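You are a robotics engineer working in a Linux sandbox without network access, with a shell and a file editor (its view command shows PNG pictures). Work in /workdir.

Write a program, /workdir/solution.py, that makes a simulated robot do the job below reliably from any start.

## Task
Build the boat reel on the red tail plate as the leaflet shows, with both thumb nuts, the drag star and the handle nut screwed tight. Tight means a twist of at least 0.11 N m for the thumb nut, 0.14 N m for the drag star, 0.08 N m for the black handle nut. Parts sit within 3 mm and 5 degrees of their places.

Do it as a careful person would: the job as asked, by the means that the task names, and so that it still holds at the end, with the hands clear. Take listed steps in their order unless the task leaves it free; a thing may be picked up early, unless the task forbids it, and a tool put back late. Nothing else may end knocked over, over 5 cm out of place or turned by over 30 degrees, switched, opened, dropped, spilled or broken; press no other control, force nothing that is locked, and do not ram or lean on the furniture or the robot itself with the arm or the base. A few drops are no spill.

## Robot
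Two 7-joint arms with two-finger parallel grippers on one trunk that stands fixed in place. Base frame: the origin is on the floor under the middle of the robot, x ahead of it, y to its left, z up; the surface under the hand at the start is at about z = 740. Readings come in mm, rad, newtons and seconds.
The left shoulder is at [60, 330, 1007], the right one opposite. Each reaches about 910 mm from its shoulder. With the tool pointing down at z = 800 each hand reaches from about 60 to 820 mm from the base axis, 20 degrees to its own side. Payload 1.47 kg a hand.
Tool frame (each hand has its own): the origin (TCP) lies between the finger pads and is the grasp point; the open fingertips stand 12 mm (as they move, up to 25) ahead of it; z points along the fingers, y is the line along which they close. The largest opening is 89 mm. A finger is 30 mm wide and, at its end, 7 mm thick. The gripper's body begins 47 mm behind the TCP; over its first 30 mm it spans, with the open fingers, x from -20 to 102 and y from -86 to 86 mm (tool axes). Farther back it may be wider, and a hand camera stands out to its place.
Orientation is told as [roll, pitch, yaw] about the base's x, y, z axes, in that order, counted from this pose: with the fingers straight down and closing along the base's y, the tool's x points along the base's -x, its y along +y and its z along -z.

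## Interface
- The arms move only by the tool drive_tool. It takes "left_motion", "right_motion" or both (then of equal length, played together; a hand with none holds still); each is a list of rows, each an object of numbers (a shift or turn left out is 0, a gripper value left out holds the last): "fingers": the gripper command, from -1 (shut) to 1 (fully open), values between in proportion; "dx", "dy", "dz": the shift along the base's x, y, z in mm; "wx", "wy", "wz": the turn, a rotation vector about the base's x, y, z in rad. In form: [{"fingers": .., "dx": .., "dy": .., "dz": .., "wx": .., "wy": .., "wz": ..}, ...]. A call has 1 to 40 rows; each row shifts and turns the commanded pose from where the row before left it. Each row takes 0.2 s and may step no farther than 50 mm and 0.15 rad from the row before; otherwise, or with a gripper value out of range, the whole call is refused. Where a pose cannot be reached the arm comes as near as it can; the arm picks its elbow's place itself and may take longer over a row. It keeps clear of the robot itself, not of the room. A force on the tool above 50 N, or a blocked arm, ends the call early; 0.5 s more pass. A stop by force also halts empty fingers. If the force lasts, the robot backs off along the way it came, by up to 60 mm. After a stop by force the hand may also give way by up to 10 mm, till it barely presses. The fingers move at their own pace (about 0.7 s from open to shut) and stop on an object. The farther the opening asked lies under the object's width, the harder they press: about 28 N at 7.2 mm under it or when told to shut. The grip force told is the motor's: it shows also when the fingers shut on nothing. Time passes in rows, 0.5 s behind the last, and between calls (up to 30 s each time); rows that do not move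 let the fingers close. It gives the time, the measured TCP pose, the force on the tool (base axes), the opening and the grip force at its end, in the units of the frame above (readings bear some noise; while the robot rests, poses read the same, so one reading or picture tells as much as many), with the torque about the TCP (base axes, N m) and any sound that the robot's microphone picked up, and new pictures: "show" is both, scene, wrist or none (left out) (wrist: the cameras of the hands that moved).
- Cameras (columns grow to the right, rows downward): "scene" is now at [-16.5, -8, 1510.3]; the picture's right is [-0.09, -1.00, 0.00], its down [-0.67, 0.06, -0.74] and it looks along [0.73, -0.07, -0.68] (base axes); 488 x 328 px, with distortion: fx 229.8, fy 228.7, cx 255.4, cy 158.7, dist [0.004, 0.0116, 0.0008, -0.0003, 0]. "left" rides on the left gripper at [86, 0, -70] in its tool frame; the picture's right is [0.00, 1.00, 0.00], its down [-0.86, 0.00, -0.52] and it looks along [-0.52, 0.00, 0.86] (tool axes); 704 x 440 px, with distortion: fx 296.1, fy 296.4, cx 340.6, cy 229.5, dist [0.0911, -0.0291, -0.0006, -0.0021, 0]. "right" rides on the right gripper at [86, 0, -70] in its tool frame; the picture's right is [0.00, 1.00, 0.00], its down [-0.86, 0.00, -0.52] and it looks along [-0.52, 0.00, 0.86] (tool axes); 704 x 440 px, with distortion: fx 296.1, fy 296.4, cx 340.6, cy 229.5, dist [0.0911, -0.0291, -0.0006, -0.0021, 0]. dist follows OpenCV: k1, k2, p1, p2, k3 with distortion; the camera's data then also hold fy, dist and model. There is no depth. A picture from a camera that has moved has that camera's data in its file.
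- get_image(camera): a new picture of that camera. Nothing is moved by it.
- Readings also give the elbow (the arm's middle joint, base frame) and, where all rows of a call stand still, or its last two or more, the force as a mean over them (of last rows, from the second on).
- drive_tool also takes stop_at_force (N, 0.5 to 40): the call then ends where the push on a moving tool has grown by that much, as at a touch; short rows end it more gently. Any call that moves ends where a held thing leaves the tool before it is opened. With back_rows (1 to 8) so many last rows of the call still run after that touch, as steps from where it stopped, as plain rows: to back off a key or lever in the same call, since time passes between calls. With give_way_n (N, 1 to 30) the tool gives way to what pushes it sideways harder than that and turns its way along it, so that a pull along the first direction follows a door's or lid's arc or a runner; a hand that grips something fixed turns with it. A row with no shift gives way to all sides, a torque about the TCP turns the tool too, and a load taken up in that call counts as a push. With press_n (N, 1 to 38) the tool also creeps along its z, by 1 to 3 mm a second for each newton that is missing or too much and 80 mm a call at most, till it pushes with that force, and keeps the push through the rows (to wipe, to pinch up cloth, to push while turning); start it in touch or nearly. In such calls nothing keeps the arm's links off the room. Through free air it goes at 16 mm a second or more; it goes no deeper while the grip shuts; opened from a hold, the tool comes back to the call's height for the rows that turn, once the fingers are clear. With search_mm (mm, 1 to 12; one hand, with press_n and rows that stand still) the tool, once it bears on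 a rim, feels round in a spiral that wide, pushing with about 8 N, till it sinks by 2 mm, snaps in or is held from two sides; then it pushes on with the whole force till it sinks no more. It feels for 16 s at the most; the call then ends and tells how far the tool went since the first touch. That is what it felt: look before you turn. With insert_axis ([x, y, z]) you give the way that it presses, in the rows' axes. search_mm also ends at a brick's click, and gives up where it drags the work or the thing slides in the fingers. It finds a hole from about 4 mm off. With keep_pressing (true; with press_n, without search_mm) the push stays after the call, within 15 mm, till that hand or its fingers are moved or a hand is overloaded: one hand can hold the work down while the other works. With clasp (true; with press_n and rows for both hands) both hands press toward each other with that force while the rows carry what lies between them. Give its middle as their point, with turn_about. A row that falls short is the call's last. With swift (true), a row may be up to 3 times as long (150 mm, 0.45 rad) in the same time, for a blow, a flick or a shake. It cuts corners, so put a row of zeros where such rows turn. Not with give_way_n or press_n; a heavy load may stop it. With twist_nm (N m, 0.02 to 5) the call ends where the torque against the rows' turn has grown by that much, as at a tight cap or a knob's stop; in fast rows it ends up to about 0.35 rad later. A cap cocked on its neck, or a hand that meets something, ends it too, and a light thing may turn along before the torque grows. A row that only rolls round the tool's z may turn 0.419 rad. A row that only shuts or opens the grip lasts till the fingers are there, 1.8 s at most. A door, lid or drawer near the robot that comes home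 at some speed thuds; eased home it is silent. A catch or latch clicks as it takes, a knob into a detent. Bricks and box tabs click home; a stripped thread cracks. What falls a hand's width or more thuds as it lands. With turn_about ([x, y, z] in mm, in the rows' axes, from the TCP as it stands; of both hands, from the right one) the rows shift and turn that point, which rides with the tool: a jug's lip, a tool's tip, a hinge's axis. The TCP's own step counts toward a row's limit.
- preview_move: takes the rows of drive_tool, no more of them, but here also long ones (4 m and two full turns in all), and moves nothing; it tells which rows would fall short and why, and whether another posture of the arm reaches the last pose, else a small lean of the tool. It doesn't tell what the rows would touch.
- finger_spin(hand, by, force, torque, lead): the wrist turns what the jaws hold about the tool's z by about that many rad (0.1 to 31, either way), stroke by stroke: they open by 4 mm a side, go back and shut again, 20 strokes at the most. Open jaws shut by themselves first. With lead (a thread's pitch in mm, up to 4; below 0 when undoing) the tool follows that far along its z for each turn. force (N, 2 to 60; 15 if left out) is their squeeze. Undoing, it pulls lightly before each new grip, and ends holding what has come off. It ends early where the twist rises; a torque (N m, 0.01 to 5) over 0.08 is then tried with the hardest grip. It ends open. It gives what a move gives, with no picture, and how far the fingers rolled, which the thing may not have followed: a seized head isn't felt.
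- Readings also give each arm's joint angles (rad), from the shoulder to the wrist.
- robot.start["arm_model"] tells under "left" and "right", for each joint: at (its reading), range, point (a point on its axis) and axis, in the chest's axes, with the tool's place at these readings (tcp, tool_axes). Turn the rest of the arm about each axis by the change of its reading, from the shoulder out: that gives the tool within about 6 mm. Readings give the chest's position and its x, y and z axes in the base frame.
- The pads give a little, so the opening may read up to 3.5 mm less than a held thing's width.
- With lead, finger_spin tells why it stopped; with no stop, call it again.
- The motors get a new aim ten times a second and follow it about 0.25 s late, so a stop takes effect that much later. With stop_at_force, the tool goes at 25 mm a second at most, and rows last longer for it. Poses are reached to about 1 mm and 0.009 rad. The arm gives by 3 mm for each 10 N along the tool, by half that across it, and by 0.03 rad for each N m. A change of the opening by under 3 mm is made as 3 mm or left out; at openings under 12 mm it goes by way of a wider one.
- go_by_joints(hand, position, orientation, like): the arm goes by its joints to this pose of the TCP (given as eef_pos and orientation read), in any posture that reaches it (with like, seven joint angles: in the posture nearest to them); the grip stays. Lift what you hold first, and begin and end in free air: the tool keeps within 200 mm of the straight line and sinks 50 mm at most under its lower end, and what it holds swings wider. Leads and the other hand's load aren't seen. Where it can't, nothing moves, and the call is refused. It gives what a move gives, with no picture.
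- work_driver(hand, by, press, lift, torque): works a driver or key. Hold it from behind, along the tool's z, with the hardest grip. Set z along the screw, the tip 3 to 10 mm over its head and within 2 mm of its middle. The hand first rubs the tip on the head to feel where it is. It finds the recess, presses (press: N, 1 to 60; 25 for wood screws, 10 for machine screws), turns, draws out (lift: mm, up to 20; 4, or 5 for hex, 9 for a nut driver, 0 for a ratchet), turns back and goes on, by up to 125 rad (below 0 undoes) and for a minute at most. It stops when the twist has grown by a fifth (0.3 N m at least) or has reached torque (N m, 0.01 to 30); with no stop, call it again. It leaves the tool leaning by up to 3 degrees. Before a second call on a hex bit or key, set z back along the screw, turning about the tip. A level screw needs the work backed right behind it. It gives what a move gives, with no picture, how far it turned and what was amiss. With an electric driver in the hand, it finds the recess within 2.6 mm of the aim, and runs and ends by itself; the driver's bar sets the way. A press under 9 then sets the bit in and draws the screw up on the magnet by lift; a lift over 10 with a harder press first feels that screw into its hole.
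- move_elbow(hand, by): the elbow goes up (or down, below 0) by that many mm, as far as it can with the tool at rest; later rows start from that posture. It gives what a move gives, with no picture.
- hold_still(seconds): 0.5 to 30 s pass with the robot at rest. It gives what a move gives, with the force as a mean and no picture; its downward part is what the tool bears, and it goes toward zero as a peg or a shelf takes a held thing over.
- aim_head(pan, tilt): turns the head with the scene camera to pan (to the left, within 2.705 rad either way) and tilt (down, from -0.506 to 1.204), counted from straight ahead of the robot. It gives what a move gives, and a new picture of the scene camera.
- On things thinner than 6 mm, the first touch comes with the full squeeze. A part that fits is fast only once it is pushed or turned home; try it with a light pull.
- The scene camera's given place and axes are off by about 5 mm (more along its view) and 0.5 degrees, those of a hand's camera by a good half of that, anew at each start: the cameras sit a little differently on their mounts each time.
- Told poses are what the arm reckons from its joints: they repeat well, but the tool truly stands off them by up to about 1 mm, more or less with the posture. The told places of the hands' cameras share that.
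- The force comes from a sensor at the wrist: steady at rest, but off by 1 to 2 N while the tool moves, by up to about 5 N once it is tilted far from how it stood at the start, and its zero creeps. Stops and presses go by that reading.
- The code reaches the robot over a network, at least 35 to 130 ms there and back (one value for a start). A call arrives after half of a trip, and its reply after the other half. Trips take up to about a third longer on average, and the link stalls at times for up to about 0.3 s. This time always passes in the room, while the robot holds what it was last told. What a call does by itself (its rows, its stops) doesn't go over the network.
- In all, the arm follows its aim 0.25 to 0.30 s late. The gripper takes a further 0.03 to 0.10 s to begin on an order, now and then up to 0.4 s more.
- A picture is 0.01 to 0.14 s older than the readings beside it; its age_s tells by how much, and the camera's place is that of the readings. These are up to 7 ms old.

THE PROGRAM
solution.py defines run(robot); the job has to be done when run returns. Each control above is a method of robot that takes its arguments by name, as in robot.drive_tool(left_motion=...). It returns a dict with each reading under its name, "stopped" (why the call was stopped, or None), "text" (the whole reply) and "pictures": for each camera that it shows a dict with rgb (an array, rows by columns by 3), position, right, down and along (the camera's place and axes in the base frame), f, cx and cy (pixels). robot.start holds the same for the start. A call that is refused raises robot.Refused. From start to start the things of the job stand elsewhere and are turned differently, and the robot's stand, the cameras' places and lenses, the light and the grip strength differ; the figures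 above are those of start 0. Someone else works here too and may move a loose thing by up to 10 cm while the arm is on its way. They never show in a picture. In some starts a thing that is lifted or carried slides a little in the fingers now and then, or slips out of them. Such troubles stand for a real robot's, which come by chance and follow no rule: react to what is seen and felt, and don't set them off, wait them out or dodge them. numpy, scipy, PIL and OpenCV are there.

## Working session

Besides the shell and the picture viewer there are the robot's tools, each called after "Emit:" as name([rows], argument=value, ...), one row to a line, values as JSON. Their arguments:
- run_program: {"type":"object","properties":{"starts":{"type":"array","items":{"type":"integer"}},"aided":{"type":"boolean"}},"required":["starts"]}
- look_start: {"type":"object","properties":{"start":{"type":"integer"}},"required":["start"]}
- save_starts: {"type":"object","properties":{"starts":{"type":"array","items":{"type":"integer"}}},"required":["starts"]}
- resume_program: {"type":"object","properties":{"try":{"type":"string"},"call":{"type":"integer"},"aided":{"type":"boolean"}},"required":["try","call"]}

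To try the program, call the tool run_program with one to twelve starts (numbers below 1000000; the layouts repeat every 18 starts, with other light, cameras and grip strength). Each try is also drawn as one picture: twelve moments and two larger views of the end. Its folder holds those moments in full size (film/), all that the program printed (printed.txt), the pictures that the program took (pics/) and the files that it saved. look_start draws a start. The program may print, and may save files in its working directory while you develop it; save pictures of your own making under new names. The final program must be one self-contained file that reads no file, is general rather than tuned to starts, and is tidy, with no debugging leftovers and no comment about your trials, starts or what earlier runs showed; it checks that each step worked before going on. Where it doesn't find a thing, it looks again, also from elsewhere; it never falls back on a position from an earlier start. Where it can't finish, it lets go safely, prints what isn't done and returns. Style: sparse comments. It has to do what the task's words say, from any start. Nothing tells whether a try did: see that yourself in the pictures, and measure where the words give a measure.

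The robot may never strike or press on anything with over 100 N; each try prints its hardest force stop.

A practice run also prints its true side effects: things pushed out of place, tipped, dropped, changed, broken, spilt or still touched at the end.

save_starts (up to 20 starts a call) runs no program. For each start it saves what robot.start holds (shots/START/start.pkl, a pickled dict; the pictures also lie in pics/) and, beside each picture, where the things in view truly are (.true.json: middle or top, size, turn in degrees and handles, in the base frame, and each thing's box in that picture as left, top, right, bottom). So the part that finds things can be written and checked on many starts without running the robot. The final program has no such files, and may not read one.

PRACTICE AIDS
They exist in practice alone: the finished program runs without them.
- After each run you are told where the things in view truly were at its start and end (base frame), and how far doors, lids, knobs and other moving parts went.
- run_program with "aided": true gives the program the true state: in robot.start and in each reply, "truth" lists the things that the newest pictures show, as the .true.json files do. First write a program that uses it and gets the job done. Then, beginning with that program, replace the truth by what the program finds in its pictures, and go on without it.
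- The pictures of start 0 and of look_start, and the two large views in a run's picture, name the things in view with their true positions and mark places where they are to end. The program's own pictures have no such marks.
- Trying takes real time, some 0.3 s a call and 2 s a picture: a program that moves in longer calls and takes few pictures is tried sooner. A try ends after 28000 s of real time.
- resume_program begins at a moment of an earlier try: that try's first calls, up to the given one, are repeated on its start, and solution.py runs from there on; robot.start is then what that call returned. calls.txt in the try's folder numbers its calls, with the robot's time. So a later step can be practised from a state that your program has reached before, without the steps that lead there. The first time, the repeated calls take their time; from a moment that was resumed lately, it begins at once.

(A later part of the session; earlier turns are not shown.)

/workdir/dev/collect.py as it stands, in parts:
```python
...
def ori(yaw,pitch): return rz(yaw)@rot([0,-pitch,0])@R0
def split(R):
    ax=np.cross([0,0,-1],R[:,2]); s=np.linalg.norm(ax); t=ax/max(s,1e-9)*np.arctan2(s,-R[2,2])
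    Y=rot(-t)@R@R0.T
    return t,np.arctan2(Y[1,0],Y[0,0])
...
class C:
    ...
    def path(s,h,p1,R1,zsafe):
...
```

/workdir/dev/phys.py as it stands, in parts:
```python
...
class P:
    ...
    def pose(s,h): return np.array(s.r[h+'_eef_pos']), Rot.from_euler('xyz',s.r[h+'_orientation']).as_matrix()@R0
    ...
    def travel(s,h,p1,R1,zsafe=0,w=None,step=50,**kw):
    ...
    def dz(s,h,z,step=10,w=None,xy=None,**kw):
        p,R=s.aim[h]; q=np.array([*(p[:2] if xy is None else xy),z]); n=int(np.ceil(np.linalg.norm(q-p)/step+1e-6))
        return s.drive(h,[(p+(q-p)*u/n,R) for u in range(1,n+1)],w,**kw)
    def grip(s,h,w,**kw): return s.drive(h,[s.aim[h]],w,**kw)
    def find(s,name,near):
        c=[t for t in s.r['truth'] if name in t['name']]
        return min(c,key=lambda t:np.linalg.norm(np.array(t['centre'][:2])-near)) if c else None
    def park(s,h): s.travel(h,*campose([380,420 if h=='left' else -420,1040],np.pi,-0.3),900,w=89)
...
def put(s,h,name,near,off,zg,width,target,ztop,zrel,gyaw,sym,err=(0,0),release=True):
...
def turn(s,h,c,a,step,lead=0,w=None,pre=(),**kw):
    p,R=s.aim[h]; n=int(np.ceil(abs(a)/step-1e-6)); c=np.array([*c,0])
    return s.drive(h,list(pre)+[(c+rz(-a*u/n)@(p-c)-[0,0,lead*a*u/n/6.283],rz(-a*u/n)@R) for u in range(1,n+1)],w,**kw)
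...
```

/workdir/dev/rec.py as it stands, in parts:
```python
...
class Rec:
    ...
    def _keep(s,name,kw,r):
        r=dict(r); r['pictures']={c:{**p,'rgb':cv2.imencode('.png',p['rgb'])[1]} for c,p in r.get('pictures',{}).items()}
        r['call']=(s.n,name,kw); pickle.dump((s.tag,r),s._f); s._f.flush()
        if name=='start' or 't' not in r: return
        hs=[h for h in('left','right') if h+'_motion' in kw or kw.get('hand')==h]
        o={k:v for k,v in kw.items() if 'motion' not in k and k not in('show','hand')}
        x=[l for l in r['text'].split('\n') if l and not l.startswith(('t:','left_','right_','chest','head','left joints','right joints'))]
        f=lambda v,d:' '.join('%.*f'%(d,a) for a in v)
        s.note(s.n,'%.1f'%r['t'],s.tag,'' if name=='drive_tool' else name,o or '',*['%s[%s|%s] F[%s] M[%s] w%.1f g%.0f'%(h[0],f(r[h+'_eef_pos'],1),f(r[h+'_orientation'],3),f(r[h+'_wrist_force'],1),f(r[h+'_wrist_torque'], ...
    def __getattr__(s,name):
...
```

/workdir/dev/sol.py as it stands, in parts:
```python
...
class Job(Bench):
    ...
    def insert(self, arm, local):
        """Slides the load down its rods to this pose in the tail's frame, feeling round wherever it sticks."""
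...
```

```bash
cd /workdir; cat dev/phys.py dev/xp.py; cat runs/020_start31/solution.py; cat runs/016_start10/solution.py; cat runs/011_start10/solution.py | tail -30
```

```text
import numpy as np, cv2
from collect import rot,rz,ori,split,wrist,campose,R0,Rot
from rec import Rec
class P:
    def __init__(s,robot,n0=0):
        s.robot=Rec(robot,n0); s.r=robot.start; s.aim={h:s.pose(h) for h in('left','right')}; s.T={}
    def pose(s,h): return np.array(s.r[h+'_eef_pos']), Rot.from_euler('xyz',s.r[h+'_orientation']).as_matrix()@R0
    def drive(s,h,poses,w=None,**kw):
        p0,Ra=s.aim[h]; rows=[]
        for p,R in poses:
            rows.append(dict(zip(['dx','dy','dz','wx','wy','wz'],map(float,[*(p-p0),*Rot.from_matrix(R@Ra.T).as_rotvec()])))); p0,Ra=p,R
        if w is not None: rows[0]['fingers']=float(np.clip(w/44.4-1,-1,1))
        s.r=r=s.robot.drive_tool(**{h+'_motion':rows},**kw); p,R=s.pose(h)
        if r['stopped'] or 'press_n' in kw: s.aim[h]=(p,R)
        elif kw.get('swift'):
            w=Rot.from_matrix(R@Ra.T).as_rotvec(); k=1 if np.linalg.norm(p-p0)>1 or np.linalg.norm(w)>0.007 else 0.3
            s.aim[h]=(p0+k*(p-p0),rot(k*w)@Ra)
        else: s.aim[h]=(p0,Ra)
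        return r
    def travel(s,h,p1,R1,zsafe=0,w=None,step=50,**kw):
        p1=np.array(p1,float); p0,Ra=s.aim[h]; t0,y0=split(Ra); t1,y1=split(R1)
        j=s.r[h+'_joint angles'][6]; psi=np.pi+(j if h=='left' else -j)
        m=wrist(h,p0,Ra)[1]; m+=2*np.pi*round((psi-m)/2/np.pi)
        dy=y1-y0; dy+=2*np.pi*round((wrist(h,p1,R1)[1]-m-dy)/2/np.pi)
        a=p0.copy(); b=p1.copy(); a[2]=max(a[2],zsafe); b[2]=max(b[2],zsafe); P=[]
        def seg(pa,pb,ta,tb,ya,yb):
            n=int(np.ceil(max(np.linalg.norm(pb-pa)/step,(np.linalg.norm(tb-ta)+abs(yb-ya))/0.3,1e-3)))
            for u in np.arange(1,n+1)/n: P.append((pa+(pb-pa)*u,rot(ta+(tb-ta)*u)@rz(ya+(yb-ya)*u)@R0))
        if a[2]>p0[2]: seg(p0,a,t0,t0,y0,y0); P.append(P[-1])
        seg(a,b,t0,t1,y0,y0+dy)
        if b[2]>p1[2]: P.append(P[-1]); seg(b,p1,t1,t1,y1,y1)
        r=s.drive(h,P+P[-1:],w,swift=True,**kw)
        if not r['stopped'] and np.linalg.norm(s.aim[h][0]-p1)>0.5: r=s.drive(h,[(p1,R1)]*2,swift=True,**kw)
        return r
    def dz(s,h,z,step=10,w=None,xy=None,**kw):
        p,R=s.aim[h]; q=np.array([*(p[:2] if xy is None else xy),z]); n=int(np.ceil(np.linalg.norm(q-p)/step+1e-6))
        return s.drive(h,[(p+(q-p)*u/n,R) for u in range(1,n+1)],w,**kw)
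    def grip(s,h,w,**kw): return s.drive(h,[s.aim[h]],w,**kw)
    def find(s,name,near):
        c=[t for t in s.r['truth'] if name in t['name']]
        return min(c,key=lambda t:np.linalg.norm(np.array(t['centre'][:2])-near)) if c else None
    def park(s,h): s.travel(h,*campose([380,420 if h=='left' else -420,1040],np.pi,-0.3),900,w=89)
def tip(w): return np.interp(w,[0,13,21.4,34.3,43.9,56.1,66.7,77.9,88.8],[24.3,25,25,24.5,23.6,21.8,19.4,16.2,12.3])
J=np.array([590,-50.])
def pick(s,h,name,near,off,zg,width,gyaw,sym):
    s.robot.tag=name.replace(' ','_')
    for k in range(5):
        s.travel(h,[*near,880],ori(np.pi,0),935,w=89,show='wrist'); t=s.find(name,near)
        y=np.radians(t['yaw']+90) if not sym else 0; c=np.array(t['centre'][:2])+(rz(y)@[*off,0])[:2]; zb=t['foot_top_z'][0]
        R=ori(gyaw+y,0); z=zb+zg+tip(width)
        s.travel(h,[*c,t['foot_top_z'][1]+45],R,0,w=min(89,width+16),show='wrist')
        s.dz(h,z,stop_at_force=6); s.grip(h,0); dzz=s.pose(h)[0][2]-zb
        if not s.dz(h,z+25,5,show='wrist')['stopped']: return dzz
        s.grip(h,width+16); near=t['centre'][:2]
def put(s,h,name,near,off,zg,width,target,ztop,zrel,gyaw,sym,err=(0,0),release=True):
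    dzz=pick(s,h,name,near,off,zg,width,gyaw,sym)
    R=ori(gyaw,0); xy=J+target+err
    s.travel(h,[*xy,ztop+dzz+6],R,max(ztop,842)+dzz+30,show='wrist'); s.robot.note('TRUE',s.find(name,J))
    r=s.dz(h,ztop+dzz-(8 if release else 3),1.5,stop_at_force=5)
    if not release: return dzz
    if r['stopped']: r=s.dz(h,ztop+dzz-8,1,stop_at_force=8)
    if r['stopped']: s.drive(h,[s.aim[h]]*2,press_n=8,search_mm=4,show='wrist')
    for k in range(2):
        if s.pose(h)[0][2]>zrel+dzz+2: r=s.dz(h,zrel+dzz,4,stop_at_force=6)
    s.grip(h,width+8,show='wrist'); s.dz(h,935,20,show='wrist'); s.robot.note('TRUE',s.find(name,J+target))
def run(robot):
    s=P(robot); pi=np.pi
    s.park('left'); s.park('right')
    put(s,'left','spool',[443,51],(0,0),34,58,(0,0),828,766,pi+np.radians(-59),1)
    put(s,'left','foot',[622,140],(0,-3.1),34,46.6,(0,35),817,766,pi/2,0)
    put(s,'left','pillar',[473,296],(0,0),30,12,(-39,0),842,780,pi,1)
    put(s,'left','pillar',[498,349],(0,0),30,12,(39,0),842,780,pi,1,err=(1.5,0))
    put(s,'left','bridge',[656,270],(0,-22),12,7.5,(0,-22),842,810,pi/2,0)
    put(s,'left','pinion',[429,125],(0,0),2,13.4,(0,0),828,813,pi/2,1)
    put(s,'left','main gear',[666,404],(0,0),1.5,32,(0,-22),879,813,pi/2,1)
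    s.park('left')
    put(s,'right','washer',[542,-190],(0,0),-2,27,(0,-22),879,825,-pi/2,1)
    put(s,'right','spacer',[693,-330],(0,0),8,13,(0,-22),879,824,-pi/2,1)
    put(s,'right','cover',[635,-199],(0,-22),23,24,(0,-22),879,813,-pi/2,0)
    dzz=put(s,'right','thumb nut',[560,-346],(0,0),2,18,(-39,0),842,0,pi,1,release=False)
    s.robot.note('dzz',dzz)
    s.robot.get_image(camera='right')
def turn(s,h,c,a,step,lead=0,w=None,pre=(),**kw):
    p,R=s.aim[h]; n=int(np.ceil(abs(a)/step-1e-6)); c=np.array([*c,0])
    return s.drive(h,list(pre)+[(c+rz(-a*u/n)@(p-c)-[0,0,lead*a*u/n/6.283],rz(-a*u/n)@R) for u in range(1,n+1)],w,**kw)
def look(s,h,name,near):
    r=s.robot.get_image(camera=h); s.r={**s.r,'truth':r['truth']}; s.robot.note('TRUE',s.find(name,near))
def curve(s,h,c,n,step):
    out=[]
    for k in range(n):
        r=turn(s,h,c,step,0.1); out.append('%.3f:%.2f'%(r[h+'_orientation'][2],r[h+'_wrist_torque'][2]))
        if 'sound' in r['text'] or 'crack' in r['text']: out.append('SOUND')
    print(*out)
def strokes(s,h,name,c,width,a,lead,n,tw=0.06):
    for k in range(n):
        r=turn(s,h,c,a,0.3,lead,twist_nm=tw,swift=True); look(s,h,name,c)
        if r['stopped']: return
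        s.grip(h,width+9); turn(s,h,c,-a,0.4,swift=True); s.grip(h,0)
def stair(s,h,name,c,width,tws,a=0.6,step=0.04):
    p0,Ra=s.aim[h]
    for tw in tws:
        s.grip(h,0); y0=s.r[h+'_orientation'][2]; r=turn(s,h,c,a,step,twist_nm=tw,show='wrist'); t=s.find(name,c); tp=s.find('tail',c)
        print('tw',tw,'turned %.3f'%((y0-r[h+'_orientation'][2])%6.283),'stop' if r['stopped'] else '-','M',r[h+'_wrist_torque'][2],'nut',t and (t['yaw'],t['centre']),'tail',tp and tp['yaw'],[l for l in r['text'].split('\n') if 'sound' in l or 'crack' in l])
        s.grip(h,width+9); s.travel(h,p0,Ra)
def strokes2(s,h,name,c,width,a,lead,n,tw,gap=10):
    p,R=s.aim[h]; z=p[2]; R=ori(split(R)[1],0); out=[]
    for k in range(n):
        r=turn(s,h,c,a,0.3,lead,twist_nm=tw,show='wrist' if k%3==0 else 'none',swift=True); t=s.find(name,c) if k%3==0 else None
        out.append((t and (t['yaw'],t['foot_top_z'][0]),r[h+'_eef_pos'][2],r[h+'_wrist_force'][2]))
        if r['stopped']: break
        z-=lead*a/6.283; s.grip(h,width+gap); p1,R1=s.aim[h]
        s.drive(h,[(np.array([*c,z]),rz(a*(u/8-1))@R) for u in range(1,9)]+[(np.array([*c,z]),R)],swift=True); s.grip(h,0)
    print(name,out)
import numpy as np, pickle, os, time
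from scipy.spatial.transform import Rotation as Rot
R0=np.diag([-1.,1,-1])
def ori(pitch=0,yaw=0,roll=0):
    return Rot.from_euler('xyz',[roll,pitch,yaw]).as_matrix()@R0
class X:
    def __init__(s,robot):
        s.robot=robot; s.r=robot.start; s.log=[('start',robot.start)]
    def pose(s,h):
        return np.array(s.r[h+'_eef_pos']), Rot.from_euler('xyz',s.r[h+'_orientation']).as_matrix()@R0
    def call(s,name,tag='',**k):
        t=time.time()
        r=getattr(s.robot,name)(**k)
        if 'left_eef_pos' in r: s.r=r
        s.log.append((tag,r))
        h=k.get('hand') or ('left' if 'left_motion' in k else 'right')
        extra=[l for l in r['text'].split('\n') if not l.startswith(('t:','left_','right_','chest','head','left joints','right joints'))]
        if 'left_eef_pos' in r:
            print(len(s.log)-1,tag,name,'t',r['t'],'rt %.1f'%(time.time()-t),h,r[h+'_eef_pos'],r[h+'_orientation'],'F',r[h+'_wrist_force'],r[h+'_wrist_torque'],'w',r[h+'_gripper_width'],r[h+'_gripper_force'],extra)
        else: print(name,r['text'])
        return r
    def move(s,h,p,R=None,f=None,tag='',step=45,wait=0,**k):
        p0,Ra=s.pose(h)
        if R is None: R=Ra
        d=np.array(p)-p0; w=Rot.from_matrix(R@Ra.T).as_rotvec()
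        n=int(max(1,np.ceil(np.linalg.norm(d)/step),np.ceil(np.linalg.norm(w)/0.14)))
        rows=[dict(dx=d[0]/n,dy=d[1]/n,dz=d[2]/n,wx=w[0]/n,wy=w[1]/n,wz=w[2]/n) for i in range(n)]+[{} for i in range(wait)]
        if f is not None: rows[0]['fingers']=f
        return s.call('drive_tool',tag,**{h+'_motion':rows},**k)
    def rows(s,h,rows,tag='',**k):
        return s.call('drive_tool',tag,**{h+'_motion':rows},**k)
    def pic(s,c,tag=''):
        return s.call('get_image',tag,camera=c)
    def save(s): pickle.dump(s.log,open('log.pkl','wb'))
import numpy as np
def run(robot):
    out=open('exp.txt','w'); h='right'
    def show(r,tag):
        g=lambda n:next((x['yaw'] for x in r['truth'] if x['name']==n),999)
        x=[l for l in r['text'].split('\n') if l and not l.startswith(('t:','left_','right_','chest','head','left joints','right joints'))]
        print(tag,'h%.1f'%(np.degrees(r[h+'_orientation'][2])%360),'z%.1f'%r[h+'_eef_pos'][2],'n%d c%d'%(g('black handle nut'),g('crank handle')),'M%.2f'%r[h+'_wrist_torque'][2],'w%.1f'%r[h+'_gripper_width'],x or '',file=out,flush=True)
    def d(rows,tag,**k): r=robot.drive_tool(right_motion=rows,show=k.pop('show','none'),**k); show(r,tag); return r
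    def regrip(): d([dict(fingers=-0.4)],'open'); d([dict(fingers=-1)],'shut')
    def loosen(tag):
        for i in range(10): d([dict(wz=0.02)],tag)
        for i in range(3): d([dict(wz=0.1)],tag)
    d([dict(dz=3.5)],'up',show='wrist'); d([dict(fingers=-1)],'shut')
    loosen('A ccw')
    for i in range(30): d([dict(wz=-0.035)],'B cw')
    regrip(); loosen('C ccw')
    d([dict(wz=-0.05)]*14,'D cw plain'); regrip()
    d([dict(wz=-0.05)]*10,'E twist',twist_nm=0.12); regrip(); loosen('E ccw')
    d([dict(wz=-0.05)]*14,'F twist',twist_nm=0.09); regrip()
    d([dict(wz=-0.05)]*3,'F plain'); regrip(); loosen('F ccw')
    d([dict(wz=-0.05)]*6,'G cw'); d([dict(fingers=-0.4)],'open')
    r=robot.finger_spin(hand=h,by=1.5,torque=0.12,lead=1.0); show(r,'G spin'); print(r['text'][-600:],file=out)
    d([dict(fingers=-1)],'shut'); loosen('G ccw')
import sys; sys.path.insert(0,'/workdir/dev')
from phys import *
def run(robot):
    s=P(robot,243); h='right'; pi=np.pi; c=J+[-0.5,-22.5]
    s.aim={h:s.pose(h) for h in('left','right')}
    s.travel(h,[560,-450,960],ori(pi,0),940); print(s.r['right_joint angles'],s.r['t'])
    s.r=r=s.robot.go_by_joints(hand=h,position=[560,-450,960],orientation=[0,0,pi],like=[-0.23,0.2,0,1.8,0,1.2,-0.2]); s.aim[h]=s.pose(h)
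    print(r['right_joint angles'],r['t'],r['right_eef_pos'],r['text'].split('head pan')[1].split('\n')[1:])
    for m in ([dict(dx=100)],[dict(dx=100),dict(dx=200)]):
        q=s.robot.preview_move(right_motion=m); print(list(q),q['text'][-400:])
    dzz=put(s,h,'star',[704,-461],(0,2.3),1.5,54,(-0.5,-22.5),879,0,np.radians(198),0,release=False)
    s.travel(h,s.aim[h][0],ori(pi+1.5,0))
    s.dz(h,845+dzz,1.5,stop_at_force=4,show='wrist'); look(s,h,'star',c)
    strokes2(s,h,'star',c,54,pi,1.0,24,0.06)
    for tw in (0.1,0.14,0.18,0.22):
        s.grip(h,62); s.grip(h,0); y0=s.r[h+'_orientation'][2]; r=turn(s,h,c,1.0,0.05,twist_nm=tw,show='wrist'); print(tw,'%.2f'%((y0-r[h+'_orientation'][2])%6.283),bool(r['stopped']),s.find('star',c)['yaw'],s.find('tail',c)['yaw'])
    s.grip(h,66); s.dz(h,945,20)
    put(s,h,'crank',[645,-395],(11,0),2,15.5,(-0.5,-22.5),879,859,pi,0)
    dzz=put(s,h,'handle nut',[477,-237],(0,0),2,18,(-0.5,-22.5),879,0,pi+1.4,1,release=False)
    s.dz(h,868+dzz,1,stop_at_force=4,show='wrist'); look(s,h,'handle nut',c)
    strokes2(s,h,'handle nut',c,18,pi,1.0,13,0.06)
    p,R=s.aim[h]
    for k in range(8):
        r=turn(s,h,c,0.4,0.05,twist_nm=0.13,show='wrist'); print(r[h+'_orientation'][2],bool(r['stopped']),s.find('handle nut',c)['yaw'],s.find('crank',c)['yaw'])
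        if r['stopped']: break
    s.grip(h,28); s.dz(h,960,20)
    for yaw in (pi-1.8,pi,pi+1.8):
        s.travel(h,*campose(np.array([*J,850])-170*(rz(yaw)@[0.55,0,-0.83]),yaw,0.05),960,w=89,show='wrist')
    s.travel(h,[560,-450,960],ori(pi,0),980)
import sys; sys.path.insert(0,'/workdir/dev')
from phys import run
```

```bash
cd /workdir; cat > solution.py <<'EOF'
import sys,os; sys.path.insert(0,'/workdir/dev')
from phys import *
def run(robot):
    n=int(os.getcwd().split('start')[-1].split('/')[0]); s=P(robot); pi=np.pi; h='right'; out=open('exp.txt','w')
    s.park('left'); s.park('right')
    if n==10:
        put(s,'left','spool',[443,51],(0,0),34,58,(0,0),828,766,pi+np.radians(-59),1)
        put(s,'left','foot',[622,140],(0,-3.1),34,46.6,(0,35),817,766,pi/2,0)
        put(s,'left','pillar',[473,296],(0,0),30,12,(-39,0),842,780,pi,1)
        put(s,'left','pillar',[498,349],(0,0),30,12,(39,0),842,780,pi,1,err=(1.5,0))
        put(s,'left','bridge',[656,270],(0,-22),12,7.5,(0,-22),842,810,pi/2,0)
        put(s,'left','pinion',[429,125],(0,0),2,13.4,(0,0),828,813,pi/2,1)
        put(s,'left','main gear',[666,404],(0,0),1.5,32,(0,-22),879,813,pi/2,1)
        s.park('left')
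        put(s,'right','washer',[542,-190],(0,0),-2,27,(0,-22),879,825,-pi/2,1)
        put(s,'right','spacer',[693,-330],(0,0),8,13,(0,-22),879,824,-pi/2,1)
        put(s,'right','cover',[635,-199],(0,-22),23,24,(0,-22),879,813,-pi/2,0)
    dzz=put(s,'right','thumb nut',[560,-346],(0,0),2,18,(-39,0),842,0,pi,1,release=False)
    c=J+[-39,0]
    s.dz(h,858,1,stop_at_force=4,show='wrist'); c=s.pose(h)[0][:2]
    st=dict(cum=0,last=s.find('thumb nut',c)['yaw'])
    def show(tag):
        t=s.find('thumb nut',c); st['cum']+=(t['yaw']-st['last']+180)%360-180; st['last']=t['yaw']; r=s.r
        x=[l for l in r['text'].split('\n') if l and not l.startswith(('t:','left_','right_','chest','head','left joints','right joints'))]
        print(tag,'h%.1f'%(np.degrees(r[h+'_orientation'][2])%360),'z%.1f'%r[h+'_eef_pos'][2],'n%d'%st['cum'],t['foot_top_z'],'M%.2f'%r[h+'_wrist_torque'][2],'F',r[h+'_wrist_force'],'w%.1f g%.0f'%(r[h+'_gripper_width'],r[h+'_gripper_force']),[a[:40] for a in x] or '',file=out,flush=True)
    z=[s.pose(h)[0][2]]
    def back(yaw):
        s.grip(h,27); s.travel(h,[*c,z[0]],ori(yaw,0)); s.grip(h,0); show('regrip')
    show('start')
    for k in range(30):
        r=turn(s,h,c,1.8,0.28,0.75,twist_nm=0.07,swift=True); show('run'); z[0]-=0.75*1.8/6.283
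        if r['stopped']: break
        back(pi+0.2)
    back(pi-1.5)
    for k in range(12): turn(s,h,c,-0.14,0.05); show('A ccw')
    back(pi+0.2)
    for k in range(18): turn(s,h,c,0.1,0.05); show('B cw')
    back(pi+0.2)
    for k in range(18): turn(s,h,c,0.1,0.05); show('B cw')
    back(pi+0.2)
    for k in range(3):
        turn(s,h,c,1.8,0.14); show('C plain'); back(pi+0.2 if k<2 else pi-1.5)
    for k in range(8): turn(s,h,c,-0.03,0.05); show('D ccw')
    for k in range(15): turn(s,h,c,-0.1,0.05); show('D ccw')
    back(pi-1.5)
    for k in range(8): turn(s,h,c,-0.2,0.05); show('D ccw')
    s.grip(h,28)
EOF
```

```text
(no output)
```

Emit:
run_program(starts=[10,28], aided=true)

```text
start 10: the program ran to its end; ended at 578 s after 356 calls; force stops 0; side effects: none; picture: runs/021_start10/film.png
truly, at the start (base frame, mm): yellow spool middle [443.0, 51.0, 761.0], turned 59.0 degrees; frame pillar middle [498.0, 349.0, 762.0], turned 126.0 degrees; frame pillar middle [473.0, 296.0, 762.0], turned 140.0 degrees; reel foot middle [622.0, 140.0, 774.0], turned -149.0 degrees; bridge plate middle [656.0, 270.0, 794.0], turned -90.0 degrees; steel pinion middle [429.0, 125.0, 746.0], turned 166.0 degrees; brass main gear middle [666.0, 404.0, 744.0], turned -28.0 degrees; black drag washer middle [542.0, -190.0, 760.0], turned -90.0 degrees; brass spacer middle [693.0, -330.0, 762.0], turned -31.0 degrees; red side cover middle [635.0, -199.0, 767.0], turned -172.0 degrees; crank handle middle [645.0, -395.0, 769.0], turned -90.0 degrees; thumb nut middle [560.0, -346.0, 757.0], turned -79.0 degrees; thumb nut middle [582.0, -481.0, 745.0], turned -81.0 degrees; drag star middle [704.0, -461.0, 744.0], turned -14.0 degrees; black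 handle nut middle [477.0, -237.0, 748.0], turned -173.0 degrees; drive board middle [610.0, -295.0, 751.0], turned -90.0 degrees
truly, at the end (base frame, mm): yellow spool middle [589.0, -50.0, 787.0], turned 59.0 degrees; frame pillar middle [550.0, -50.0, 788.0], turned 146.0 degrees; reel foot middle [590.0, -13.0, 788.0], turned -90.0 degrees; bridge plate middle [590.0, -50.0, 845.0], turned -90.0 degrees; steel pinion middle [590.0, -50.0, 820.0], turned 166.0 degrees; brass main gear middle [589.0, -73.0, 818.0], turned -31.0 degrees; black drag washer middle [589.0, -73.0, 824.0], turned -91.0 degrees; brass spacer middle [589.0, -73.0, 836.0], turned -34.0 degrees; red side cover middle [590.0, -50.0, 829.0], turned -90.0 degrees; crank handle middle [645.0, -395.0, 769.0], turned -90.0 degrees; thumb nut middle [450.0, 8.0, 745.0], turned -55.0 degrees; drag star middle [704.0, -461.0, 744.0], turned -14.0 degrees; black handle nut middle [477.0, -237.0, 748.0], turned -173.0 degrees; tail plate middle [590.0, -56.0, 797.0], turned -90.0 degrees; reel jig middle [590.0, -50.0, 751.0], turned -90.0 degrees; drive board middle [610.0, -295.0, 751.0], turned -90.0 degrees

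start 28: the program ran to its end; ended at 300 s after 209 calls; force stops 0; side effects: none; picture: runs/021_start28/film.png
truly, at the start (base frame, mm): yellow spool middle [443.0, 51.0, 761.0], turned 59.0 degrees; frame pillar middle [498.0, 349.0, 762.0], turned 126.0 degrees; frame pillar middle [473.0, 296.0, 762.0], turned 140.0 degrees; reel foot middle [622.0, 140.0, 774.0], turned -149.0 degrees; bridge plate middle [656.0, 270.0, 794.0], turned -90.0 degrees; steel pinion middle [429.0, 125.0, 746.0], turned 166.0 degrees; brass main gear middle [666.0, 404.0, 744.0], turned -28.0 degrees; black drag washer middle [542.0, -190.0, 760.0], turned -90.0 degrees; brass spacer middle [693.0, -330.0, 762.0], turned -31.0 degrees; red side cover middle [635.0, -199.0, 767.0], turned -172.0 degrees; crank handle middle [645.0, -395.0, 769.0], turned -90.0 degrees; thumb nut middle [560.0, -346.0, 757.0], turned -79.0 degrees; thumb nut middle [582.0, -481.0, 745.0], turned -81.0 degrees; drag star middle [704.0, -461.0, 744.0], turned -14.0 degrees; black handle nut middle [477.0, -237.0, 748.0], turned -173.0 degrees; frame board middle [610.0, 195.0, 758.0], turned -90.0 degrees
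truly, at the end (base frame, mm): yellow spool middle [443.0, 51.0, 761.0], turned 59.0 degrees; frame pillar middle [498.0, 349.0, 762.0], turned 126.0 degrees; frame pillar middle [473.0, 296.0, 762.0], turned 140.0 degrees; reel foot middle [622.0, 140.0, 774.0], turned -149.0 degrees; bridge plate middle [656.0, 270.0, 794.0], turned -90.0 degrees; steel pinion middle [429.0, 125.0, 746.0], turned 166.0 degrees; brass main gear middle [666.0, 404.0, 744.0], turned -28.0 degrees; black drag washer middle [542.0, -190.0, 760.0], turned -90.0 degrees; brass spacer middle [693.0, -330.0, 762.0], turned -31.0 degrees; red side cover middle [635.0, -199.0, 767.0], turned -172.0 degrees; crank handle middle [645.0, -395.0, 769.0], turned -90.0 degrees; thumb nut middle [551.0, -50.0, 839.0], turned 110.0 degrees; drag star middle [704.0, -461.0, 744.0], turned -14.0 degrees; black handle nut middle [477.0, -237.0, 748.0], turned -173.0 degrees; tail plate middle [590.0, -56.0, 797.0], turned -90.0 degrees; reel jig middle [590.0, -50.0, 751.0], turned -90.0 degrees
```

```bash
cd /workdir; grep -v regrip runs/021_start28/exp.txt | cut -c1-120
```

```text
start h179.9 z865.8 n0 [839.0, 848.0] M0.00 F [-0.4, 0.3, 0.2] w17.6 g28 ['stopped in row 4 (right hand): the force']
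run h76.6 z865.6 n-104 [839.0, 848.0] M0.02 F [-0.4, 0.7, 0.1] w17.6 g28 
run h88.3 z865.4 n-207 [838.0, 848.0] M0.01 F [-0.3, 0.3, 0.2] w17.6 g28 
run h88.5 z865.8 n-310 [838.0, 848.0] M0.00 F [0.4, 0.6, -0.1] w17.9 g28 
run h88.4 z865.1 n-412 [838.0, 847.0] M0.01 F [0.1, 0.7, 0.1] w17.9 g28 
run h88.1 z864.8 n-516 [838.0, 847.0] M0.01 F [0.0, 0.4, -0.1] w17.9 g28 
run h88.7 z864.8 n-619 [838.0, 847.0] M0.01 F [-0.5, 0.7, -0.2] w17.9 g28 
run h88.4 z864.0 n-722 [837.0, 847.0] M-0.01 F [-0.7, -0.8, 0.1] w17.6 g28 
run h88.5 z864.3 n-825 [837.0, 846.0] M-0.01 F [0.0, 0.7, -0.1] w17.9 g28 
run h88.1 z864.2 n-928 [837.0, 846.0] M0.01 F [0.1, 0.6, -0.1] w17.6 g28 
run h88.4 z863.5 n-1031 [837.0, 846.0] M0.01 F [-0.2, 0.6, -0.1] w17.9 g27 
run h88.6 z863.2 n-1134 [836.0, 846.0] M0.02 F [-1.3, -0.2, 0.4] w17.9 g27 
run h88.2 z863.3 n-1238 [836.0, 846.0] M-0.01 F [-0.3, -0.1, 0.0] w17.6 g28 
run h88.3 z863.3 n-1341 [836.0, 845.0] M0.01 F [-0.7, 0.4, 0.0] w17.9 g27 
run h88.4 z863.1 n-1443 [836.0, 845.0] M0.02 F [-2.0, -0.2, 0.8] w17.6 g28 
run h88.3 z862.3 n-1547 [835.0, 845.0] M-0.01 F [1.4, 0.1, -0.1] w17.9 g28 
run h88.4 z862.1 n-1649 [835.0, 845.0] M0.00 F [-0.2, 0.6, -0.1] w17.9 g27 
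run h88.3 z862.2 n-1752 [835.0, 845.0] M0.02 F [0.3, 0.3, -0.1] w17.9 g28 
run h88.4 z862.0 n-1855 [835.0, 844.0] M-0.01 F [-0.3, 0.4, -0.1] w17.9 g27 
run h88.5 z862.6 n-1958 [834.0, 844.0] M0.03 F [-1.8, 0.1, 0.9] w17.6 g28 
run h88.0 z861.2 n-2062 [834.0, 844.0] M0.00 F [0.0, 0.2, 0.1] w17.9 g28 
run h103.7 z861.0 n-2144 [834.0, 844.0] M-0.05 F [-1.0, -0.3, -0.1] w17.6 g28 ['stopped in row 7 (right hand): the torqu
A ccw h101.9 z861.7 n-2137 [834.0, 844.0] M-0.03 F [-0.3, 0.2, -0.3] w17.9 g28 
A ccw h109.7 z861.7 n-2129 [834.0, 844.0] M0.00 F [-0.1, 0.2, 0.0] w17.9 g28 
A ccw h118.0 z861.8 n-2120 [834.0, 844.0] M-0.02 F [-0.4, 0.3, -0.3] w17.9 g28 
A ccw h126.0 z861.7 n-2112 [834.0, 844.0] M-0.01 F [0.0, 0.1, 0.1] w17.9 g28 
A ccw h134.1 z861.7 n-2104 [834.0, 844.0] M-0.01 F [0.0, 0.3, -0.3] w17.9 g28 
A ccw h141.9 z861.7 n-2096 [834.0, 844.0] M-0.01 F [0.0, 0.1, -0.1] w17.9 g28 
A ccw h150.0 z861.7 n-2088 [834.0, 844.0] M0.00 F [-0.4, 0.1, 0.0] w17.9 g28 
A ccw h158.2 z861.7 n-2080 [834.0, 844.0] M-0.01 F [-1.0, 0.3, 1.2] w17.9 g28 
A ccw h165.9 z861.8 n-2073 [834.0, 844.0] M-0.01 F [0.2, 0.0, 0.3] w17.9 g28 
A ccw h173.8 z861.8 n-2065 [834.0, 844.0] M-0.01 F [0.0, 0.5, 0.0] w17.9 g28 
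A ccw h182.0 z861.8 n-2056 [834.0, 844.0] M0.00 F [0.0, 0.6, -0.1] w17.9 g27 
A ccw h190.1 z861.8 n-2048 [834.0, 844.0] M0.00 F [0.1, -0.3, 0.0] w17.9 g28 
B cw h186.1 z861.4 n-2054 [834.0, 844.0] M0.02 F [-0.3, 0.5, -0.1] w17.9 g28 
B cw h180.2 z861.4 n-2060 [834.0, 844.0] M0.02 F [0.0, 0.1, 0.0] w17.9 g28 
B cw h174.6 z861.4 n-2065 [834.0, 844.0] M0.01 F [0.2, 0.0, 0.0] w17.9 g28 
B cw h169.0 z861.4 n-2071 [834.0, 844.0] M0.01 F [0.1, -0.2, 0.1] w17.9 g27 
B cw h163.0 z861.4 n-2077 [834.0, 844.0] M0.03 F [0.0, 0.1, 0.1] w17.9 g28 
B cw h157.5 z861.4 n-2082 [834.0, 844.0] M0.01 F [0.0, 0.1, -0.2] w17.9 g28 
B cw h151.6 z861.3 n-2088 [834.0, 844.0] M0.02 F [0.0, -0.1, -0.1] w17.9 g28 
B cw h146.0 z861.3 n-2094 [834.0, 844.0] M0.01 F [0.0, 0.1, -0.1] w17.9 g28 
B cw h140.1 z861.4 n-2100 [834.0, 844.0] M0.03 F [0.0, 0.1, -0.1] w17.9 g28 
B cw h134.6 z861.4 n-2105 [834.0, 844.0] M0.01 F [-0.3, 0.0, 0.1] w17.9 g28 
B cw h128.7 z861.4 n-2111 [834.0, 844.0] M0.01 F [0.0, 0.2, 0.0] w17.9 g28 
B cw h123.2 z861.4 n-2117 [834.0, 844.0] M0.01 F [0.0, -0.4, 0.1] w17.9 g28 
B cw h117.5 z861.4 n-2122 [834.0, 844.0] M0.02 F [-0.4, 0.0, 0.2] w17.9 g28 
B cw h111.6 z861.4 n-2128 [834.0, 844.0] M0.01 F [-0.3, -0.1, -0.1] w17.9 g28 
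B cw h105.7 z861.4 n-2134 [834.0, 844.0] M0.03 F [-0.6, 0.8, -0.1] w17.9 g27 
B cw h100.3 z861.3 n-2140 [834.0, 844.0] M0.05 F [-0.4, 0.2, 0.0] w17.9 g28 
B cw h94.3 z861.3 n-2146 [834.0, 844.0] M0.07 F [-0.3, 0.7, 0.2] w17.9 g28 
B cw h88.7 z861.3 n-2151 [834.0, 843.0] M0.11 F [-0.2, -0.1, 0.0] w17.9 g28 
B cw h186.0 z861.1 n-2151 [834.0, 843.0] M0.13 F [-0.1, 0.9, -0.1] w17.6 g28 
B cw h180.5 z861.1 n-2155 [834.0, 843.0] M0.14 F [0.3, 0.2, 0.0] w17.9 g28 
B cw h174.8 z861.1 n-2156 [834.0, 843.0] M0.12 F [0.2, 0.3, 0.0] w17.9 g28 
B cw h168.8 z861.0 n-2156 [834.0, 843.0] M0.12 F [0.3, 0.1, 0.0] w17.9 g28 
B cw h163.2 z861.1 n-2156 [834.0, 843.0] M0.14 F [0.3, 1.2, 0.0] w17.6 g28 
B cw h157.6 z861.2 n-2161 [834.0, 844.0] M0.13 F [0.1, 1.0, 0.0] w17.6 g28 
B cw h151.8 z861.0 n-2162 [834.0, 843.0] M0.17 F [0.5, 0.5, 0.0] w17.9 g28 
B cw h146.1 z861.1 n-2162 [834.0, 844.0] M0.14 F [0.3, 1.5, 0.3] w17.9 g28 
B cw h140.3 z861.0 n-2162 [834.0, 844.0] M0.09 F [0.4, 0.7, -0.1] w17.9 g28 
B cw h134.6 z861.0 n-2162 [834.0, 843.0] M0.07 F [0.5, 0.6, 0.1] w17.6 g28 
B cw h129.2 z861.0 n-2162 [834.0, 843.0] M0.15 F [0.2, 0.7, 0.0] w17.9 g28 
B cw h123.1 z861.0 n-2162 [834.0, 844.0] M0.12 F [0.5, 1.1, 0.1] w17.9 g28 
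B cw h117.5 z860.8 n-2162 [834.0, 843.0] M0.12 F [0.2, 0.3, 0.0] w17.9 g28 
B cw h111.9 z861.1 n-2162 [834.0, 844.0] M0.14 F [0.5, 0.8, 0.0] w17.6 g28 
B cw h106.3 z861.1 n-2162 [834.0, 844.0] M0.16 F [0.3, 0.4, 0.3] w17.9 g28 
B cw h100.4 z861.1 n-2162 [834.0, 843.0] M0.14 F [0.4, 0.3, 0.0] w17.9 g28 
B cw h94.6 z861.1 n-2162 [834.0, 843.0] M0.06 F [0.1, -0.1, 0.3] w17.9 g28 
B cw h88.8 z861.1 n-2162 [834.0, 843.0] M0.08 F [0.7, 0.3, 0.0] w17.6 g28 
C plain h88.3 z861.1 n-2162 [834.0, 844.0] M0.09 F [-2.5, -1.0, 1.2] w17.6 g28 
C plain h88.3 z861.5 n-2162 [834.0, 844.0] M0.09 F [-2.0, -0.7, 1.0] w17.6 g28 
C plain h88.7 z861.2 n-2162 [834.0, 843.0] M0.05 F [-0.6, -0.6, 0.2] w17.6 g28 
D ccw h95.5 z861.4 n-2160 [835.0, 844.0] M-0.11 F [-1.5, -0.8, -0.3] w17.9 g28 
D ccw h97.4 z861.2 n-2158 [835.0, 844.0] M-0.13 F [-0.6, -0.2, -0.2] w17.9 g28 
D ccw h98.8 z861.2 n-2157 [834.0, 844.0] M-0.13 F [-0.3, -0.2, 0.1] w17.9 g28 
D ccw h100.7 z861.4 n-2155 [835.0, 844.0] M-0.14 F [-2.2, -0.4, 1.0] w17.9 g27 
D ccw h102.6 z861.5 n-2154 [835.0, 845.0] M-0.12 F [-1.7, -0.4, 0.2] w17.9 g28 
D ccw h104.0 z861.4 n-2153 [835.0, 844.0] M-0.13 F [-1.5, -1.2, 0.1] w17.9 g27 
D ccw h105.9 z861.5 n-2151 [835.0, 845.0] M-0.11 F [-0.6, -0.1, 0.0] w17.9 g28 
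D ccw h107.8 z861.5 n-2149 [835.0, 844.0] M-0.11 F [0.0, 0.2, -0.2] w17.9 g27 
D ccw h113.5 z861.4 n-2143 [835.0, 844.0] M-0.06 F [0.0, 0.3, 0.1] w17.9 g28 
D ccw h118.9 z861.4 n-2138 [835.0, 844.0] M-0.03 F [0.0, 0.5, 0.0] w17.9 g28 
D ccw h124.8 z861.2 n-2132 [834.0, 844.0] M0.00 F [0.1, 0.0, 0.1] w17.9 g28 
D ccw h130.8 z861.1 n-2126 [834.0, 844.0] M0.01 F [0.0, 0.1, 0.0] w17.9 g28 
D ccw h136.3 z861.2 n-2120 [834.0, 844.0] M-0.01 F [-0.4, 0.0, 0.0] w17.9 g28 
D ccw h141.9 z861.1 n-2115 [834.0, 844.0] M0.00 F [0.0, 0.2, 0.0] w17.9 g28 
D ccw h147.9 z861.1 n-2109 [834.0, 844.0] M0.01 F [-0.1, 0.1, 0.1] w17.9 g28 
D ccw h153.5 z861.0 n-2103 [834.0, 844.0] M0.01 F [0.1, -0.3, 0.2] w17.9 g28 
D ccw h159.3 z860.9 n-2097 [834.0, 844.0] M0.00 F [0.0, 0.3, -0.2] w17.9 g28 
D ccw h165.1 z860.9 n-2091 [834.0, 844.0] M0.00 F [0.0, -0.1, -0.1] w17.9 g28 
D ccw h170.6 z860.9 n-2086 [834.0, 844.0] M0.00 F [-0.1, 0.3, 0.0] w17.9 g27 
D ccw h176.5 z861.2 n-2080 [835.0, 844.0] M-0.01 F [-1.2, -0.3, 1.1] w17.9 g27 
D ccw h182.1 z861.1 n-2074 [834.0, 844.0] M0.00 F [-0.6, 0.3, -0.2] w17.9 g28 
D ccw h188.0 z860.9 n-2068 [834.0, 844.0] M-0.01 F [-0.2, -0.2, 0.2] w17.9 g28 
D ccw h193.5 z860.8 n-2063 [834.0, 844.0] M0.00 F [0.0, 0.3, 0.0] w17.9 g28 
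D ccw h105.5 z861.3 n-2052 [835.0, 845.0] M0.00 F [-0.3, 0.2, 0.1] w17.6 g28 
D ccw h117.2 z861.1 n-2040 [835.0, 844.0] M0.00 F [0.0, 0.2, -0.1] w17.6 g27 
D ccw h128.4 z861.3 n-2029 [835.0, 845.0] M0.01 F [-0.2, 0.5, 0.1] w17.6 g28 
D ccw h140.2 z861.3 n-2017 [835.0, 845.0] M-0.01 F [-0.3, 0.3, 0.0] w17.6 g28 
D ccw h151.5 z861.4 n-2006 [835.0, 845.0] M0.01 F [0.0, 0.2, 0.0] w17.6 g27 
D ccw h162.8 z861.5 n-1995 [835.0, 845.0] M-0.01 F [-1.7, -0.1, 0.8] w17.6 g28 
D ccw h174.1 z861.4 n-1984 [835.0, 845.0] M0.00 F [-0.5, 0.0, -0.1] w17.6 g28 
D ccw h185.8 z861.0 n-1972 [835.0, 844.0] M-0.01 F [-0.5, -0.1, 0.1] w17.6 g28 
```

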